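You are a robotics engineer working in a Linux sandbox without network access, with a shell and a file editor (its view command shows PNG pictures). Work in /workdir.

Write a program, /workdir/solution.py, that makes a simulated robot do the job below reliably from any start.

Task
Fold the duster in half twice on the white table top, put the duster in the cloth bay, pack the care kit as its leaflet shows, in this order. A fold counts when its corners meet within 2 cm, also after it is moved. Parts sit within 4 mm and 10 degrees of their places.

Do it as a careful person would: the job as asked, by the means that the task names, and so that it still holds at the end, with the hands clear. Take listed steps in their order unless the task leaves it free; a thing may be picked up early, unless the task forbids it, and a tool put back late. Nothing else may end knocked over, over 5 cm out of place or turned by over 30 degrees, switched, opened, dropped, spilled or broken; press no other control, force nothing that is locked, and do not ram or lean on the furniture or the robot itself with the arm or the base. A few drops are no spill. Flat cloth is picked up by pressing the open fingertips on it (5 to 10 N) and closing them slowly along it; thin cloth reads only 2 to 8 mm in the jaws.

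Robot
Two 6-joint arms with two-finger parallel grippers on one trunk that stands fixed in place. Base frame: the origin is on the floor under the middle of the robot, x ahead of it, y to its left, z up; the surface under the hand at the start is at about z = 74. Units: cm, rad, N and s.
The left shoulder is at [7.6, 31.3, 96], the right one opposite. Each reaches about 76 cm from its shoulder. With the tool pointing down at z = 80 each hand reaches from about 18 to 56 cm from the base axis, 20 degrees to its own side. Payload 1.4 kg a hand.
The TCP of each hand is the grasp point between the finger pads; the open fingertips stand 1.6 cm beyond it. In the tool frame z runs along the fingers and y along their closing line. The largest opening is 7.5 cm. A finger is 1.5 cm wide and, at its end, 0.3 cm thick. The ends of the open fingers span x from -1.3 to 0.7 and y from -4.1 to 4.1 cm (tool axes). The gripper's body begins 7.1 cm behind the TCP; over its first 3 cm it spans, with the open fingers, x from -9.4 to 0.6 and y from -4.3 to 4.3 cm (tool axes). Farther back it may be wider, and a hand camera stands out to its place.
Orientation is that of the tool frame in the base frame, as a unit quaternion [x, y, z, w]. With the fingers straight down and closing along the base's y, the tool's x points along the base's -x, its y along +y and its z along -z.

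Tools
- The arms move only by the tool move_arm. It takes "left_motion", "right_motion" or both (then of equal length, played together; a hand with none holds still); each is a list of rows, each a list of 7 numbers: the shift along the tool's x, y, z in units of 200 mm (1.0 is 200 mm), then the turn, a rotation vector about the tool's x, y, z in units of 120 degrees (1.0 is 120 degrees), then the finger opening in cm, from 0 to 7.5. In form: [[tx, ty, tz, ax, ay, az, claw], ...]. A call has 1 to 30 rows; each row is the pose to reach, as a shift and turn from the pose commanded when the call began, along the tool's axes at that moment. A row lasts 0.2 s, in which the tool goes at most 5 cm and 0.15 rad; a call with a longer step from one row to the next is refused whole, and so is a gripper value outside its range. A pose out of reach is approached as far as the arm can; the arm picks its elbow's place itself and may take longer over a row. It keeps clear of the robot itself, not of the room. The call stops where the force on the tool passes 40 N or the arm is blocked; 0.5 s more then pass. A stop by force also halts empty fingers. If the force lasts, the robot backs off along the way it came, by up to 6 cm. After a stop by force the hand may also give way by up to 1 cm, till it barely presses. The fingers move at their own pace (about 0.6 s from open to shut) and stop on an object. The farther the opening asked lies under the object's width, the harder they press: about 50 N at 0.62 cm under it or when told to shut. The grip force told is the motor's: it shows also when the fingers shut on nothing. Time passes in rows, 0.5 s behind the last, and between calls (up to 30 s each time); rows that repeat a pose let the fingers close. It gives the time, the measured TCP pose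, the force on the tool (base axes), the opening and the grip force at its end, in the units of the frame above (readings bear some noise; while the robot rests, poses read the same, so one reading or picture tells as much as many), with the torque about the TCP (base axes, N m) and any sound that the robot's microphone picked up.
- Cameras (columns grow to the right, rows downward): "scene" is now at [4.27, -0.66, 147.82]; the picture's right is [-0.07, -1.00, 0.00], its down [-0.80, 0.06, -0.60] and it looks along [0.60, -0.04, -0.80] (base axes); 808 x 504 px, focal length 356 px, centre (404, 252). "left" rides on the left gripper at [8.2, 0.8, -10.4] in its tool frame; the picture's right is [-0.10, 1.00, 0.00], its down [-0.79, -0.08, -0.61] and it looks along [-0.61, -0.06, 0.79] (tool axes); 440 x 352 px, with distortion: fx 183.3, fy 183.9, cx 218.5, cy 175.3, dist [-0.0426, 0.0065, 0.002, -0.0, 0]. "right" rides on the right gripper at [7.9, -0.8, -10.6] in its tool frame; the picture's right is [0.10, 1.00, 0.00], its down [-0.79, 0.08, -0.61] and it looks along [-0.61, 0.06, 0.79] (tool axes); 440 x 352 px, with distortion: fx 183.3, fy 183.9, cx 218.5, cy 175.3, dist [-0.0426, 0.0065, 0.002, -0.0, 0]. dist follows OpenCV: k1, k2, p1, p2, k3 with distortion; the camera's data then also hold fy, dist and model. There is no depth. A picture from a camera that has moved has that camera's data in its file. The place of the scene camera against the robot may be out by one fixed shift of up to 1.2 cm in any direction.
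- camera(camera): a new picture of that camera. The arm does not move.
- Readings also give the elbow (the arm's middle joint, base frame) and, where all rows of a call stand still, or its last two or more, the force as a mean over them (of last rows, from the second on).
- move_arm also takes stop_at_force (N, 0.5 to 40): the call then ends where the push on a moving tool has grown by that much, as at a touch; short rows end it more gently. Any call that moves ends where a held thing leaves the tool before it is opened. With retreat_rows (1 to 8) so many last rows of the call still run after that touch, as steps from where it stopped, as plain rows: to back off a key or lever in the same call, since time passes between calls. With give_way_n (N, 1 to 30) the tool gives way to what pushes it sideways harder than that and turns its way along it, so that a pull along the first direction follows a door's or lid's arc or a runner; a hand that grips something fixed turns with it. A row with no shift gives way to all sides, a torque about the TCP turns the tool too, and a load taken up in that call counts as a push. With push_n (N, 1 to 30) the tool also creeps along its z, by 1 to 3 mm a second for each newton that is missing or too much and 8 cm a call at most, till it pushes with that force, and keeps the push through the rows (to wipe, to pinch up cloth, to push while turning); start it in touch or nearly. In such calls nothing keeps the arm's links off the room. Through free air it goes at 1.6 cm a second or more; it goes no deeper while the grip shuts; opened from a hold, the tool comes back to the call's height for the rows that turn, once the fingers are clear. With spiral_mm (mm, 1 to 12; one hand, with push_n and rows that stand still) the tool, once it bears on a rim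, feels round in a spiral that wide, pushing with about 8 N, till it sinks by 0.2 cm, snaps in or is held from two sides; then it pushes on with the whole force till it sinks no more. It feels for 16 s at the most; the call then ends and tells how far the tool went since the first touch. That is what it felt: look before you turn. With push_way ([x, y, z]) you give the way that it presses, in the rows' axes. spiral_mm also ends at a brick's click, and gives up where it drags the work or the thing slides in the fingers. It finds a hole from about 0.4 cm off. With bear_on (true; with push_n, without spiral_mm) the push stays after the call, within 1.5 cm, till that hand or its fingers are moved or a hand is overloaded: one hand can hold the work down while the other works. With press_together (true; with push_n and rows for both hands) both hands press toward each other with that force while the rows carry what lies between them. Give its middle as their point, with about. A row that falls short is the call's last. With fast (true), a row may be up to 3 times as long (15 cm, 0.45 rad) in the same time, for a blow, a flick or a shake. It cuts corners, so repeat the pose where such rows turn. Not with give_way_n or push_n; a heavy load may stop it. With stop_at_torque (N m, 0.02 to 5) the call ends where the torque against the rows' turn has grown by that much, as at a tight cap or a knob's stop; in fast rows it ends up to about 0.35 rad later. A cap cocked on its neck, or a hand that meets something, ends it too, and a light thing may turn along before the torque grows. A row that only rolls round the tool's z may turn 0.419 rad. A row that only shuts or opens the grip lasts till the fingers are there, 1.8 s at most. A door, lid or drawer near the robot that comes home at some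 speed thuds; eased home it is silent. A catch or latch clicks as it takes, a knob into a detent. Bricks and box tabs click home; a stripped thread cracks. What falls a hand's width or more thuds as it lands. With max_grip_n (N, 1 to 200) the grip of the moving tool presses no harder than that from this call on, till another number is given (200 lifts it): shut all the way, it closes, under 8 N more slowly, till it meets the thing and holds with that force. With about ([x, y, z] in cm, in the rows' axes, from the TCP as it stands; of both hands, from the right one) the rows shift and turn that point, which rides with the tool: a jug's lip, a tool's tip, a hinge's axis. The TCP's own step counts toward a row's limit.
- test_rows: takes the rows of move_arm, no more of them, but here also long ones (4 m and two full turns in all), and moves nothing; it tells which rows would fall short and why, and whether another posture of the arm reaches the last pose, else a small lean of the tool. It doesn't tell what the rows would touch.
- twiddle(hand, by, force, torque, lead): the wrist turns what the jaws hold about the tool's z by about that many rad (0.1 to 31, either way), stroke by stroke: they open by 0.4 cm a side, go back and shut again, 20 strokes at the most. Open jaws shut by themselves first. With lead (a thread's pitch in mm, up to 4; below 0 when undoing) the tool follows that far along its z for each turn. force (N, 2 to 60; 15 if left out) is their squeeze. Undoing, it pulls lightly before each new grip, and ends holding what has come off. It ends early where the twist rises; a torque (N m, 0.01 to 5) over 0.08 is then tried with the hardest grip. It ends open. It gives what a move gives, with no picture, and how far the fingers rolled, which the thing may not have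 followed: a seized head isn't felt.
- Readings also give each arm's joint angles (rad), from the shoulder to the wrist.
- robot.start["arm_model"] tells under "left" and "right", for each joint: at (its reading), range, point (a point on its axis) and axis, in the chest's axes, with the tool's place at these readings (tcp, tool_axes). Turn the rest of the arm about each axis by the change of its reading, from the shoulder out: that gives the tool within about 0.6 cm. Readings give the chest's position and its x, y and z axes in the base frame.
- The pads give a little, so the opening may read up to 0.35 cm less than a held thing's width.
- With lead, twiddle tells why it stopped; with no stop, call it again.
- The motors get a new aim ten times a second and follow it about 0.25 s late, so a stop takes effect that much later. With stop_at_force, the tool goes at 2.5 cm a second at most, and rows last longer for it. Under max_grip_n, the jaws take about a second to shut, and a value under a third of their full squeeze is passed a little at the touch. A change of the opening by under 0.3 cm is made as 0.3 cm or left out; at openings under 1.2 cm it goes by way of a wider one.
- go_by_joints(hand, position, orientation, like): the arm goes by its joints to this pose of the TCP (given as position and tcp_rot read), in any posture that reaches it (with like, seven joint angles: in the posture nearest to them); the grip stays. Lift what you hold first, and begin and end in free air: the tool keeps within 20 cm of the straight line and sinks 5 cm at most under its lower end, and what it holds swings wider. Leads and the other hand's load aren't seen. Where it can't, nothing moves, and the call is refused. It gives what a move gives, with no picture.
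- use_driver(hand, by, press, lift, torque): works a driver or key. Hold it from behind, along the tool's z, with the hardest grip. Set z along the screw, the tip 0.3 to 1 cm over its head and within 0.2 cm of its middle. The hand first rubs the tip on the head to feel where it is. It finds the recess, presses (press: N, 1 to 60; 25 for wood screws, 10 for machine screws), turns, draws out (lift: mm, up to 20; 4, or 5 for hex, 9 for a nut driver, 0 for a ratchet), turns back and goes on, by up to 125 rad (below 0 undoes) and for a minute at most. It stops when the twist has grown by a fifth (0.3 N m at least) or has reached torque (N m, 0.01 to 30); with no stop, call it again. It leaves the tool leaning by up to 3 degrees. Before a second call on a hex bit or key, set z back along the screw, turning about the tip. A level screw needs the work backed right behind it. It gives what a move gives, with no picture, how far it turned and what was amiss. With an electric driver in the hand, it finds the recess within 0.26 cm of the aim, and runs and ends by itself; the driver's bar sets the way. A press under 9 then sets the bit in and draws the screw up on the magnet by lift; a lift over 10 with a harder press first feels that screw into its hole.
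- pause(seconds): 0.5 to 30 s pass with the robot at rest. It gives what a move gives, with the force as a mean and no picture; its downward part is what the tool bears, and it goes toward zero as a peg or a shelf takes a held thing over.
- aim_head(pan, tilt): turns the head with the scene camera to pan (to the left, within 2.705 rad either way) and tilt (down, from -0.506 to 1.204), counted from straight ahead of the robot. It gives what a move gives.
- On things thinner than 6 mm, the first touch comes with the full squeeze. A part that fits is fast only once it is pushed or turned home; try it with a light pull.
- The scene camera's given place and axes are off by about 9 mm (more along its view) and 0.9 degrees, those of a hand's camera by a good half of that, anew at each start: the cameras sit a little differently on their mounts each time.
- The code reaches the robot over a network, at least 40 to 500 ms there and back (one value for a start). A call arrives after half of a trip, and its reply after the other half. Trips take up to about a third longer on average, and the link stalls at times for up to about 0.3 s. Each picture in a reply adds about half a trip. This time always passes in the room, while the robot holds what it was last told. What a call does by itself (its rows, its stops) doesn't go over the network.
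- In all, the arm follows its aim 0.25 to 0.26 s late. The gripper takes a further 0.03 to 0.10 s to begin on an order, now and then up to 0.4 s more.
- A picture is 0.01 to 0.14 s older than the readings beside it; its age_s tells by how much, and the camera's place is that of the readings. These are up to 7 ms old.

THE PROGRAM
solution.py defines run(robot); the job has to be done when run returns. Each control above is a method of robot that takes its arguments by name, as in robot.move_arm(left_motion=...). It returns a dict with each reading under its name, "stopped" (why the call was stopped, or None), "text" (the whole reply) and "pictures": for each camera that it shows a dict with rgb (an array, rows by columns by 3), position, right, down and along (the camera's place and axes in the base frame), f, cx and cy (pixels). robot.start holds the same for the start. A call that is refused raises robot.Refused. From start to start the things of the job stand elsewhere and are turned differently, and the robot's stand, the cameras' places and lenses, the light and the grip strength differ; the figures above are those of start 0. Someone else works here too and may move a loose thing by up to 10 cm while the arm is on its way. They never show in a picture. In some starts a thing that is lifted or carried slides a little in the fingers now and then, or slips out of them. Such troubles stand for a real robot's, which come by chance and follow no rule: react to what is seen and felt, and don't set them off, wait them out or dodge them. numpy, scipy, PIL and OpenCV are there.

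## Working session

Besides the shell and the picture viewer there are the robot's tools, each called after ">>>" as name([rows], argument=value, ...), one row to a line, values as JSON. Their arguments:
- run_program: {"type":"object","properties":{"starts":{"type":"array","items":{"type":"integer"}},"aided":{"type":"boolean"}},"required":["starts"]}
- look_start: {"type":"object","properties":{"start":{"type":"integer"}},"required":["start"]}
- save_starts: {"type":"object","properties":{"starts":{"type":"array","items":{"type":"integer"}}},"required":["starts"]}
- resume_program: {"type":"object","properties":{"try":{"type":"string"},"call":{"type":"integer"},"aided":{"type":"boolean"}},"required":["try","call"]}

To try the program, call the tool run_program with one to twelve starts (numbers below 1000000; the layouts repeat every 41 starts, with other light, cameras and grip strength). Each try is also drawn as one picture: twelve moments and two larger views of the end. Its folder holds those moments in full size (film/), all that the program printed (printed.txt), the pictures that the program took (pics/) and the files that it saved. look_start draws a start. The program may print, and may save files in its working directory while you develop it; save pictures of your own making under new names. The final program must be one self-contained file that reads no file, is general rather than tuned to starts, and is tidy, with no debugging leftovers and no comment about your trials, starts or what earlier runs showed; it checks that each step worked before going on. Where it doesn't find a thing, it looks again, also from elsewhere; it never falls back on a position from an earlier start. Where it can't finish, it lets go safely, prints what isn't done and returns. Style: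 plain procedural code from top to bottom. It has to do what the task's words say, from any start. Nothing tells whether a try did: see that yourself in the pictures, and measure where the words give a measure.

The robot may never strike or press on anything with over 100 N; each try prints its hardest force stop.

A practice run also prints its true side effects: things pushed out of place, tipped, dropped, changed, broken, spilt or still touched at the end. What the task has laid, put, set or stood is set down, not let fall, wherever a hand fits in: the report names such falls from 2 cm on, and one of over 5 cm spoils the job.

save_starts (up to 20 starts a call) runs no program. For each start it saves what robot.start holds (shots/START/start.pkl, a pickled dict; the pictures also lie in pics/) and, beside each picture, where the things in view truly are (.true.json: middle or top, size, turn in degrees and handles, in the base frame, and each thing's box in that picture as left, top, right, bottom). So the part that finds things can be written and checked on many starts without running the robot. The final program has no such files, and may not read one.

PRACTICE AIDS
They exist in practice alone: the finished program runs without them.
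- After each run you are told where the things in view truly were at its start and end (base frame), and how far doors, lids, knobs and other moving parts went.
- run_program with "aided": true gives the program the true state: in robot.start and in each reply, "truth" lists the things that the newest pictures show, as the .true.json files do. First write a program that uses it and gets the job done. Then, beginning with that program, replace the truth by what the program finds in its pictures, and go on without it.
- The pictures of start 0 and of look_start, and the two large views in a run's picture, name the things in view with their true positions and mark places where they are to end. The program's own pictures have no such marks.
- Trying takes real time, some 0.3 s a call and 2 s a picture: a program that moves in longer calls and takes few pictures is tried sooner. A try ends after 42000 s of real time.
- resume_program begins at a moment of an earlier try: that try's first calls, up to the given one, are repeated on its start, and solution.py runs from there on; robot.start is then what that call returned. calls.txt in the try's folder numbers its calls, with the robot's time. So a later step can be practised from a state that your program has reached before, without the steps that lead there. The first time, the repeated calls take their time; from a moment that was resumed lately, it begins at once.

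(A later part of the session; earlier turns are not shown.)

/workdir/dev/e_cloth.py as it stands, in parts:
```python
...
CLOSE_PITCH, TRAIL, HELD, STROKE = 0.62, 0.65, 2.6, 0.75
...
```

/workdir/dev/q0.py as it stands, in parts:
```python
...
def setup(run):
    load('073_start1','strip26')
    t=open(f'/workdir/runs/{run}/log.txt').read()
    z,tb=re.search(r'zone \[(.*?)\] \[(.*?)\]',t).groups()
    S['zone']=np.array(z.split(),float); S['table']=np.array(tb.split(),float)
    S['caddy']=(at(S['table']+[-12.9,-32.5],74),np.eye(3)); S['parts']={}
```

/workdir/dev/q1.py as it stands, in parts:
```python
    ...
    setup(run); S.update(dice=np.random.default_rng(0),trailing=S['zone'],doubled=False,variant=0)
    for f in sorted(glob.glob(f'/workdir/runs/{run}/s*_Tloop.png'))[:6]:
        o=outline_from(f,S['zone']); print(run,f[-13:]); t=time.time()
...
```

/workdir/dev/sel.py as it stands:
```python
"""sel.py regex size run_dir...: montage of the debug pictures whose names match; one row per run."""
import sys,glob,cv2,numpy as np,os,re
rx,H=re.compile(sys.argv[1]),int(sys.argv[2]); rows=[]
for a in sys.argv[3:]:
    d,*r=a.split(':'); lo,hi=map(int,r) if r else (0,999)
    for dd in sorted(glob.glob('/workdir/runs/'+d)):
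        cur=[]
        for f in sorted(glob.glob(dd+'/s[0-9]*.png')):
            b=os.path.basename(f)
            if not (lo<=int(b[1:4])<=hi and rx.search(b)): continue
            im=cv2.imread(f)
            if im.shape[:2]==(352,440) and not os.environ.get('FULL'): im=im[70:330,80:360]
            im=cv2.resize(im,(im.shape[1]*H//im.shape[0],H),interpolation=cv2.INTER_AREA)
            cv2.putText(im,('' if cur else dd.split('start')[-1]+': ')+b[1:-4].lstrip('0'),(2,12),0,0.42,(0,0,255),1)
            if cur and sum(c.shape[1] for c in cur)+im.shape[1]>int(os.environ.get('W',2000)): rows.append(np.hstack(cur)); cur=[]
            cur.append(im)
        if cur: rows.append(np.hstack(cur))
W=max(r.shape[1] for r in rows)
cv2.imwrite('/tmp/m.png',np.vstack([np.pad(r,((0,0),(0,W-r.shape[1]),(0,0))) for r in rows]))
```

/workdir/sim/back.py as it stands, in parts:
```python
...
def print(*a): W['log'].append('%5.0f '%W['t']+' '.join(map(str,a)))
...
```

View /tmp/m.png

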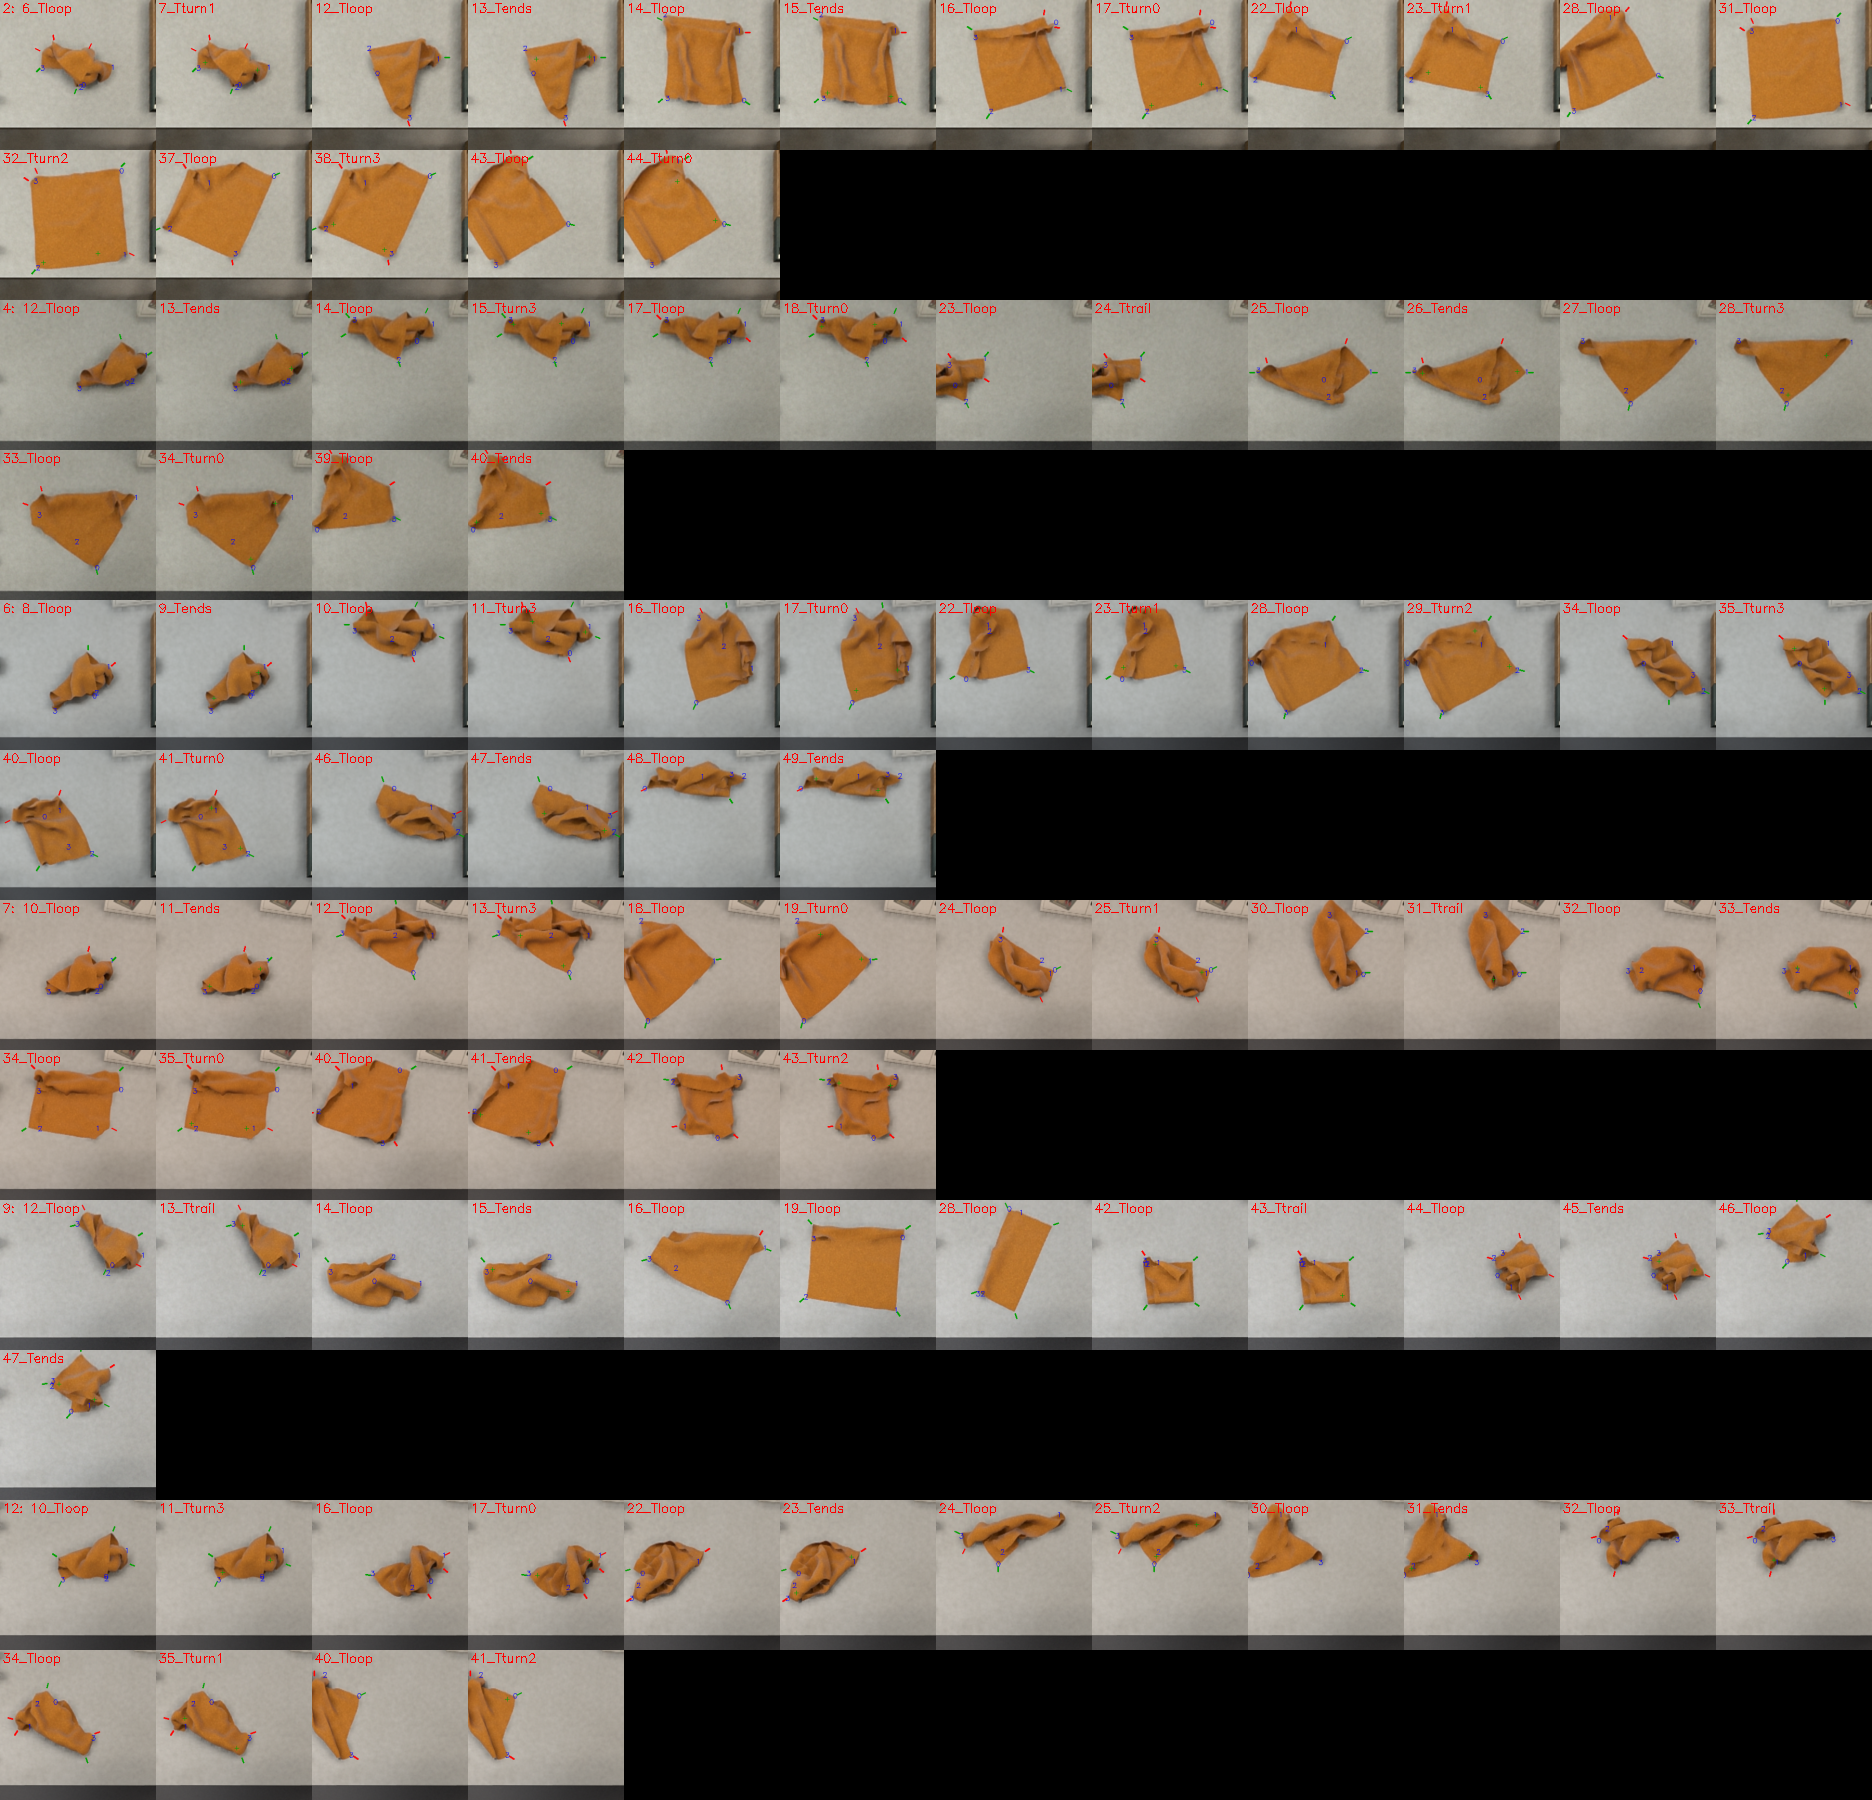

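```bash
cd /workdir; cat > dev/st.py <<'EOF'
"""st.py run_glob: one line per spreading step"""
import sys,glob,re
for d in sorted(glob.glob('/workdir/runs/'+sys.argv[1])):
    L=open(d+'/log.txt').read().split('\n'); print('==',d.split('/')[-1]); cur=None
    for l in L:
        m=re.search(r'top (\d+) loop .*?\]\], ([\d.]+), ([\d.]+)\) area (\d+) \[(.*)\]',l)
        if m:
            if cur: print(cur,'-> %s open %s'%(m[1],m[2]))
            cur='%6s'%l.split()[0]
        elif cur:
            if re.search(r' (TURN|ENDS|TRAIL|EDGE|LOST|STRIP|PACKET|BAY|REJECTED)',l): cur+=' '+re.sub(r'\[.*','',l[7:])[:60].strip()
            m=re.search(r'pinch (\w)\w+ .*gap ([\d.]+) \((\d), array\(\[(.*?)\]',l)
            if m:
                x,y=map(float,m[4].split(',')); cur+=' |%s %s c%s %.0f'%(m[1],m[2],m[3],(x*x+y*y)**.5)
            if 'PLAY' in l and 'left the tool' not in l and not cur.endswith('!'): cur+=' '+('arm' if 'other arm' in l else 'body' if 'body' in l else '?')+'!'
            m=re.search(r'taut at ([\d.]+)',l)
            if m: cur+=' taut '+m[1]
EOF
python3 dev/st.py '076_start*' | cut -c1-130
```

```text
== 076_start12
 207.4 TURN 25.6 left 1 3 False |l 0.2 c3 3 |r 0.65 c0 5 -> 16 open 0.26
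 259.9 TURN 24.4 left -1 0 False |l 0.2 c3 4 |r 0.31 c1 4 arm! -> 22 open 0.33
 315.7 ENDS 16.7 |l 0.29 c3 3 |r 0.22 c1 1 taut 29.7 -> 24 open 0.28
 380.3 TURN 24.1 left 1 2 False |l 0.23 c2 2 |r 0.23 c1 7 -> 30 open 0.31
 437.1 ENDS 15.7 |l 0.22 c2 2 |r 0.79 c3 3 arm! taut 21.7 -> 32 open 0.21
 498.6 TRAIL |l 0.34 c1 2 -> 34 open 0.32
 539.7 TURN 26.9 right -1 1 False |r 0.2 c3 4 |l 0.56 c1 1 body! -> 40 open 0.38
== 076_start13
 131.8 TURN 24.0 left 1 2 False |l 0.21 c3 3 |r 0.35 c2 5 -> 16 open 0.27
 172.3 TURN 13.4 left 1 3 False |l 0.32 c3 4 |r 0.49 c0 4 -> 22 open 0.41
 219.6 TURN 26.6 left -1 0 True |l 0.21 c2 4 |r 0.32 c0 1 arm! -> 28 open 0.33
 270.4 ENDS 18.5 |l 0.21 c2 4 |r 0.28 c0 4 taut 30.8 -> 30 open 0.47
 317.2 TURN 27.3 left 1 2 False |l 0.14 c3 4 |r 0.21 c0 3 -> 36 open 0.57
 363.4 TURN 32.9 right -1 3 False |r 0.17 c2 4 |l 0.24 c3 3 -> 42 open 0.72
 403.2 EDGE 6 False False |l 0.17 c2 4 |r 0.17 c1 4 taut 24.2 -> 45 open 0.98
 448.2 EDGE 6 True True |l 0.21 c3 13 |r 0.17 c0 14 body! -> 54 open 0.5
== 076_start14
 110.4 TURN 20.1 left 1 1 False |l 0.3 c3 4 |r 0.33 c1 2 body! -> 12 open 0.28
 161.9 TURN 21.4 left 1 2 True |l 0.26 c3 4 |r 0.33 c1 6 -> 18 open 0.24
 217.3 TURN 22.3 left 1 3 False |l 0.18 c3 4 |r 0.3 c1 5 -> 24 open 0.4
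 256.4 TURN 20.6 right -1 0 False arm! LOST 5.03 5.29 -> 26 open 0.4
 276.0 ENDS 11.1 |l 0.18 c2 4 |r 0.18 c1 3 arm! taut 16.2 -> 28 open 0.65
 326.5 TURN 24.1 left -1 2 False |l 0.18 c2 6 |r 0.26 c1 4 arm! -> 34 open 0.29
 369.9 ENDS 19.7 |l 0.22 c2 2 |r 0.26 c1 7 taut 25.6 -> 36 open 0.71
 418.2 EDGE 8 False False |l 0.18 c3 4 |r 0.18 c0 4 taut 24.1 -> 39 open 0.85
 461.0 EDGE 8 True True |l 0.18 c2 13 |r 0.18 c0 9 -> 48 open 0.5
== 076_start15
 172.2 ENDS 14.8 |l 0.27 c3 2 |r 0.22 c1 3 taut 25.1 -> 14 open 0.35
 224.4 TURN 27.0 right -1 1 False |r 0.38 c0 3 |l 0.41 c2 2 body! -> 20 open 0.35
 266.2 TURN 26.1 right 1 2 True |r 0.17 c1 4 |l 0.31 c3 2 arm! -> 26 open 0.35
 313.6 EDGE 3 False False TURN 27.8 right -1 3 False |r 0.21 c0 2 |l 0.22 c2 12 -> 32 open 0.39
 359.9 TURN 26.8 right 1 0 False |r 0.2 c0 5 |l 0.25 c2 8 arm! -> 38 open 0.34
 402.4 TRAIL |l 0.27 c1 1 -> 40 open 0.27
 442.5 ENDS 12.2 |l 0.29 c0 5 |r 0.2 c2 3 taut 22.5 -> 42 open 0.35
 487.5 ENDS 14.9 |l 0.27 c0 2 |r 0.18 c1 2 taut 21.5 -> 44 open 0.45
== 076_start16
 212.7 TURN 22.9 left 1 3 False |l 0.19 c3 5 |r 0.32 c2 5 -> 20 open 0.35
 261.4 TURN 25.2 left -1 0 False |l 0.35 c2 4 |r 0.26 c1 4 arm! -> 26 open 0.35
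 308.4 TURN 24.8 left 1 1 True |l 0.29 c2 7 |r 0.19 c3 7 body! -> 32 open 0.33
 356.0 TURN 25.2 left -1 2 False LOST 5.28 5.25 -> 35 open 0.33
 384.4 TURN 25.1 left -1 3 False LOST 5.18 5.15 -> 38 open 0.33
 412.5 TURN 25.1 left -1 0 False |l 0.19 c2 3 |r 0.19 c0 1 arm! -> 44 open 0.82
 467.7 ENDS 19.5 |l 0.19 c3 2 |r 0.16 c1 3 taut 33.2 -> 46 open 0.58
 513.3 EDGE 9 False False ENDS 21.1 |l 0.26 c3 1 |r 0.19 c2 3 taut 18.7 -> 48 open 0.63
== 076_start17
 139.3 TURN 22.4 right -1 1 False |r 0.24 c1 3 |l 0.27 c3 5 -> 14 open 0.32
 187.2 TURN 27.2 right 1 2 False |r 0.19 c0 4 |l 0.77 c3 8 arm! -> 20 open 0.31
 233.1 TRAIL |r 0.24 c0 4 -> 22 open 0.31
 273.7 TURN 25.4 left -1 0 False |l 0.27 c2 2 |r 0.17 c3 6 arm! -> 28 open 0.36
 319.6 ENDS 12.7 |l 0.24 c1 7 |r 0.24 c0 4 taut 27.8 -> 30 open 0.65
 374.9 ENDS 21.8 |l 0.19 c2 2 |r 0.2 c1 1 taut 25.3 -> 32 open 0.85
 422.4 EDGE 6 False False |l 0.2 c3 3 |r 0.2 c0 3 taut 24.3 -> 35 open 0.82
 469.2 ENDS 28.5 |l 0.2 c2 3 |r 0.19 c1 1 taut 24.2 -> 37 open 0.98
== 076_start18
 119.5 TURN 20.5 right 1 1 False |r 0.2 c1 4 |l 0.25 c3 8 -> 14 open 0.48
 163.4 TURN 30.7 left -1 2 False arm! |l 0.22 c0 4 |r 0.27 c3 3 arm! -> 20 open 0.41
 209.3 TURN 32.8 left -1 3 False |l 0.2 c1 4 |r 0.2 c3 3 ?! -> 26 open 0.7
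 251.0 TURN 34.5 right -1 0 False |r 0.2 c0 4 |l 0.2 c1 8 -> 32 open 0.58
 296.3 TURN 29.4 left 1 1 False |l 0.17 c3 4 |r 0.23 c0 4 -> 38 open 0.68
 336.2 EDGE 5 False False |l 0.2 c2 4 |r 0.17 c3 3 taut 24.6 -> 41 open 0.97
 379.8 EDGE 5 True True |l 0.2 c1 14 |r 0.21 c0 14 -> 50 open 0.52
 431.2 STRIP (-0.9 0.4 0.5) (-29.9 0.6 0.3) (-29.0 0.6 0.1) max 29. |l 0.18 c3 3 |r 1.1 c3 13 -> 64 open 0.27
== 076_start2
  90.8 TURN 22.3 left 1 1 False |l 0.22 c3 3 |r 0.22 c1 4 -> 12 open 0.37
 140.3 ENDS 10.6 |l 0.17 c0 5 |r 0.2 c1 2 taut 20.4 -> 14 open 0.72
 207.9 ENDS 26.3 |l 0.2 c3 1 |r 0.22 c0 2 taut 23.6 -> 16 open 0.69
 255.6 TURN 34.2 left 1 0 False |l 0.21 c2 4 |r 0.2 c1 6 -> 22 open 0.57
 294.4 TURN 32.4 right -1 1 False |r 0.15 c3 4 |l 0.2 c2 6 -> 28 open 0.75
 332.7 EDGE 5 False False |l 0.17 c3 4 |r 0.18 c0 4 taut 24.3 -> 31 open 0.97
 373.6 TURN 30.4 left 1 2 False |l 0.18 c2 4 |r 0.2 c1 9 -> 37 open 0.79
 417.4 TURN 25.8 right -1 3 False |r 0.15 c3 2 |l 0.22 c2 3 -> 43 open 0.81
== 076_start4
 189.2 ENDS 11.5 |l 0.24 c3 3 |r 0.24 c1 4 taut 21.5 -> 14 open 0.25
 272.7 TURN 18.9 left -1 3 False LOST 5.16 5.24 -> 17 open 0.25
 296.9 TURN 16.1 left -1 0 False |l 0.2 c3 5 |r 0.24 c0 5 arm! -> 23 open 0.21
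 341.0 TRAIL |l 0.56 c3 5 -> 25 open 0.41
 394.8 ENDS 22.9 |l 0.24 c3 3 |r 0.16 c1 3 taut 35.8 -> 27 open 0.46
 443.6 TURN 33.9 left 1 3 False |l 0.2 c2 0 |r 0.24 c1 10 -> 33 open 0.58
 484.4 TURN 22.8 left 1 0 False |l 0.16 c0 4 |r 0.28 c1 6 -> 39 open 0.44
== 076_start6
 162.1 ENDS 9.8 |l 0.25 c3 3 |r 0.38 c1 3 arm! taut 21.2 -> 10 open 0.3
 211.6 TURN 16.1 right 1 3 False |r 0.7 c0 5 |l 0.23 c3 7 -> 16 open 0.54
 257.5 TURN 30.1 left 1 0 True |l 0.2 c0 4 |r 0.23 c1 3 -> 22 open 0.44
 314.5 TURN 27.9 right -1 1 False |r 0.2 c3 3 |l 0.25 c0 3 -> 28 open 0.69
 361.2 TURN 32.4 right 1 2 False |r 0.2 c2 4 |l 0.18 c1 5 arm! -> 34 open 0.29
 407.6 TURN 23.6 right -1 3 False |r 0.18 c3 7 |l 0.9 c0 4 -> 40 open 0.4
 451.8 TURN 30.5 right 1 0 False |r 0.18 c3 4 |l 0.25 c1 2 arm! -> 46 open 0.34
 494.7 ENDS 17.2 |l 0.22 c0 8 |r 0.25 c2 3 arm! taut 22.5 -> 48 open 0.25
== 076_start7
 193.9 ENDS 12.8 |l 1.19 c3 2 |r 0.66 c1 4 taut 25.4 -> 12 open 0.38
 247.8 TURN 30.8 right -1 3 False |r 0.17 c0 4 |l 0.2 c3 7 -> 18 open 0.68
 286.8 EDGE 2 False False TURN 28.7 right 1 0 False |r 0.17 c1 4 |l 0.2 c2 9 arm! -> 24 open 0.3
 326.0 TURN 31.9 right 1 1 False |r 0.2 c1 3 |l 0.26 c3 3 -> 30 open 0.35
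 367.9 TRAIL |r 0.3 c1 6 -> 32 open 0.32
 419.8 ENDS 15.4 |l 0.2 c2 1 |r 0.2 c0 2 taut 20.7 -> 34 open 0.58
 475.3 TURN 29.9 left 1 0 False |l 0.3 c2 4 |r 0.0 c1 2 |r 0.17 c1 2 -> 40 open 0.63
 531.8 ENDS 13.9 |l 0.3 c2 3 |r 0.26 c3 5 taut 14.0 -> 42 open 0.38
== 076_start9
 188.2 TRAIL |l 0.25 c3 3 ?! -> 14 open 0.36
 228.7 ENDS 17.0 |l 0.18 c3 1 |r 0.18 c1 4 taut 33.1 -> 16 open 0.58
 278.5 EDGE 2 False False |l 0.2 c3 3 |r 0.23 c0 4 taut 23.9 -> 19 open 0.81
 322.6 EDGE 2 True True |l 0.22 c3 5 |r 0.2 c0 9 -> 28 open 0.49
 390.0 STRIP (-0.4 4.0 0.1) (-29.4 2.2 1.2) (-28.8 0.8 0.1) max 29. |l 0.25 c2 3 |r 0.2 c2 10 -> 42 open 0.25
 453.9 REJECTED 2 TRAIL |r 0.31 c1 14 -> 44 open 0.2
 497.3 ENDS 8.0 |l 0.25 c3 3 |r 0.32 c1 11 taut 14.0 -> 46 open 0.24
```

```bash
cd /workdir; W=2000 python3 dev/sel.py 'Tloop' 165 076_start13 076_start14 076_start15 076_start16 076_start17 076_start18
```

```text
(no output)
```

View /tmp/m.png

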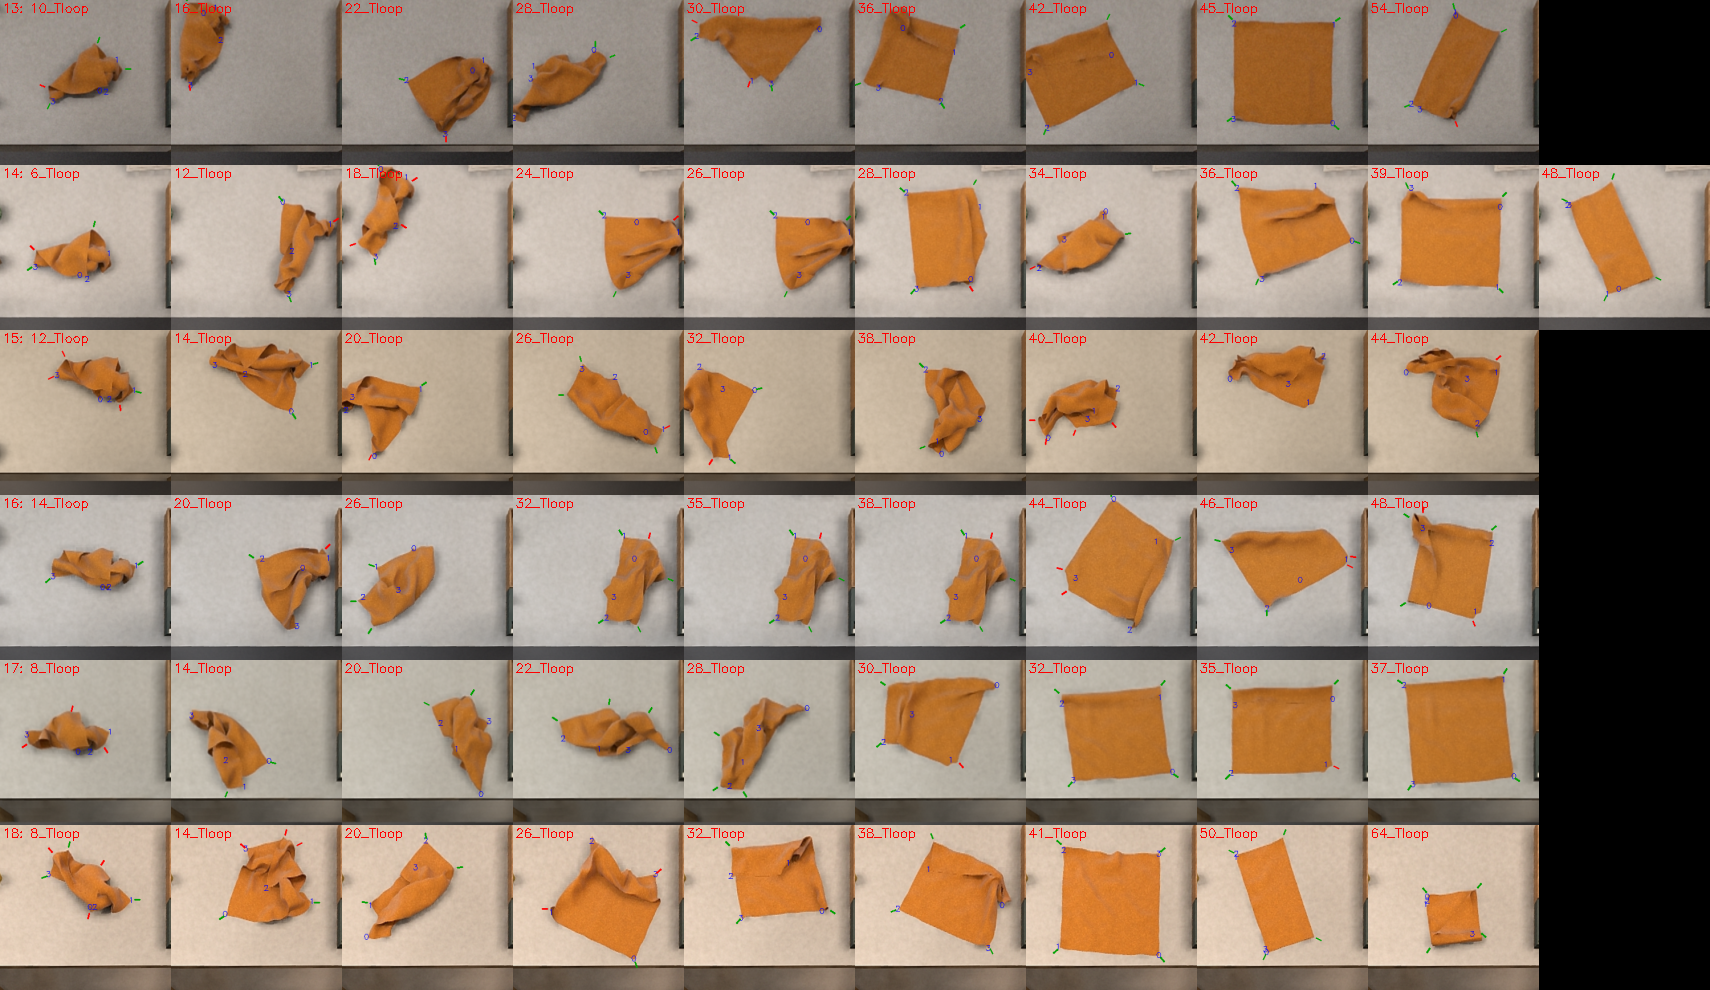

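```bash
cd /workdir; ls dev; wc -l dev/*.py
```

```text
a_core.py
b_cal.py
c_see.py
cl0.py
cl1.py
cl2.py
core0.py
core1.py
crop.py
d_parts.py
dbg0.py
dbg1.py
dbg2.py
dbg3.py
dz.py
e1.py
e10.py
e11.py
e2.py
e3.py
e4.py
e5.py
e6.py
e7.py
e8.py
e9.py
e_cloth.py
e_cloth_old.py
e_cloth_v2.py
e_cloth_v3.py
e_cloth_v4.py
e_cloth_v5.py
f1.py
f2.py
g0.py
g1.py
g2.py
g3.py
g4.py
g5.py
h0.py
h1.py
h2.py
h3.py
h4.py
i0.py
j0.py
j1.py
j2.py
j3.py
j4.py
j5.py
j6.py
j7.py
j8.py
j9.py
k1.py
k10.py
k11.py
k12.py
k2.py
k3.py
k4.py
k5.py
k6.py
k7.py
k8.py
k9.py
l0.py
l1.py
last.sh
lg.sh
m16.py
mk.sh
mm.py
multi.py
p1.py
p10.py
p11.py
p2.py
p3.py
p4.py
p5.py
p6.py
p7.py
p8.py
p9.py
q0.py
q1.py
sel.py
show.py
st.py
sum.sh
t2.py
t3.py
t4.py
t5.py
t6.py
t7.py
t8.py
t9.py
t_ik.py
tops.py
vis0.py
zoom.py
   394 dev/a_core.py
   155 dev/b_cal.py
   304 dev/c_see.py
    37 dev/cl0.py
   193 dev/cl1.py
   151 dev/cl2.py
   152 dev/core0.py
   268 dev/core1.py
    11 dev/crop.py
   668 dev/d_parts.py
    32 dev/dbg0.py
    39 dev/dbg1.py
    44 dev/dbg2.py
    61 dev/dbg3.py
     7 dev/dz.py
    37 dev/e1.py
    18 dev/e10.py
    18 dev/e11.py
    14 dev/e2.py
     8 dev/e3.py
     7 dev/e4.py
    27 dev/e5.py
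    21 dev/e6.py
    31 dev/e7.py
    18 dev/e8.py
    29 dev/e9.py
   753 dev/e_cloth.py
   317 dev/e_cloth_old.py
   512 dev/e_cloth_v2.py
   431 dev/e_cloth_v3.py
   607 dev/e_cloth_v4.py
   726 dev/e_cloth_v5.py
    48 dev/f1.py
    57 dev/f2.py
     9 dev/g0.py
    31 dev/g1.py
    23 dev/g2.py
    19 dev/g3.py
     7 dev/g4.py
    45 dev/g5.py
   133 dev/h0.py
    12 dev/h1.py
     8 dev/h2.py
     6 dev/h3.py
     5 dev/h4.py
    65 dev/i0.py
    20 dev/j0.py
     5 dev/j1.py
    42 dev/j2.py
    17 dev/j3.py
     9 dev/j4.py
    16 dev/j5.py
    38 dev/j6.py
    33 dev/j7.py
     4 dev/j8.py
    41 dev/j9.py
    29 dev/k1.py
    16 dev/k10.py
    26 dev/k11.py
    23 dev/k12.py
    75 dev/k2.py
    17 dev/k3.py
    15 dev/k4.py
    30 dev/k5.py
    36 dev/k6.py
    43 dev/k7.py
    30 dev/k8.py
    49 dev/k9.py
    13 dev/l0.py
    33 dev/l1.py
    11 dev/m16.py
    16 dev/mm.py
    15 dev/multi.py
    20 dev/p1.py
    18 dev/p10.py
    19 dev/p11.py
    44 dev/p2.py
    19 dev/p3.py
     9 dev/p4.py
    12 dev/p5.py
    20 dev/p6.py
    28 dev/p7.py
    12 dev/p8.py
    14 dev/p9.py
    26 dev/q0.py
    14 dev/q1.py
    19 dev/sel.py
    19 dev/show.py
    17 dev/st.py
    19 dev/t2.py
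    70 dev/t3.py
    39 dev/t4.py
    20 dev/t5.py
    42 dev/t6.py
    23 dev/t7.py
    20 dev/t8.py
    13 dev/t9.py
     5 dev/t_ik.py
    21 dev/tops.py
    37 dev/vis0.py
     9 dev/zoom.py
  7888 total
```

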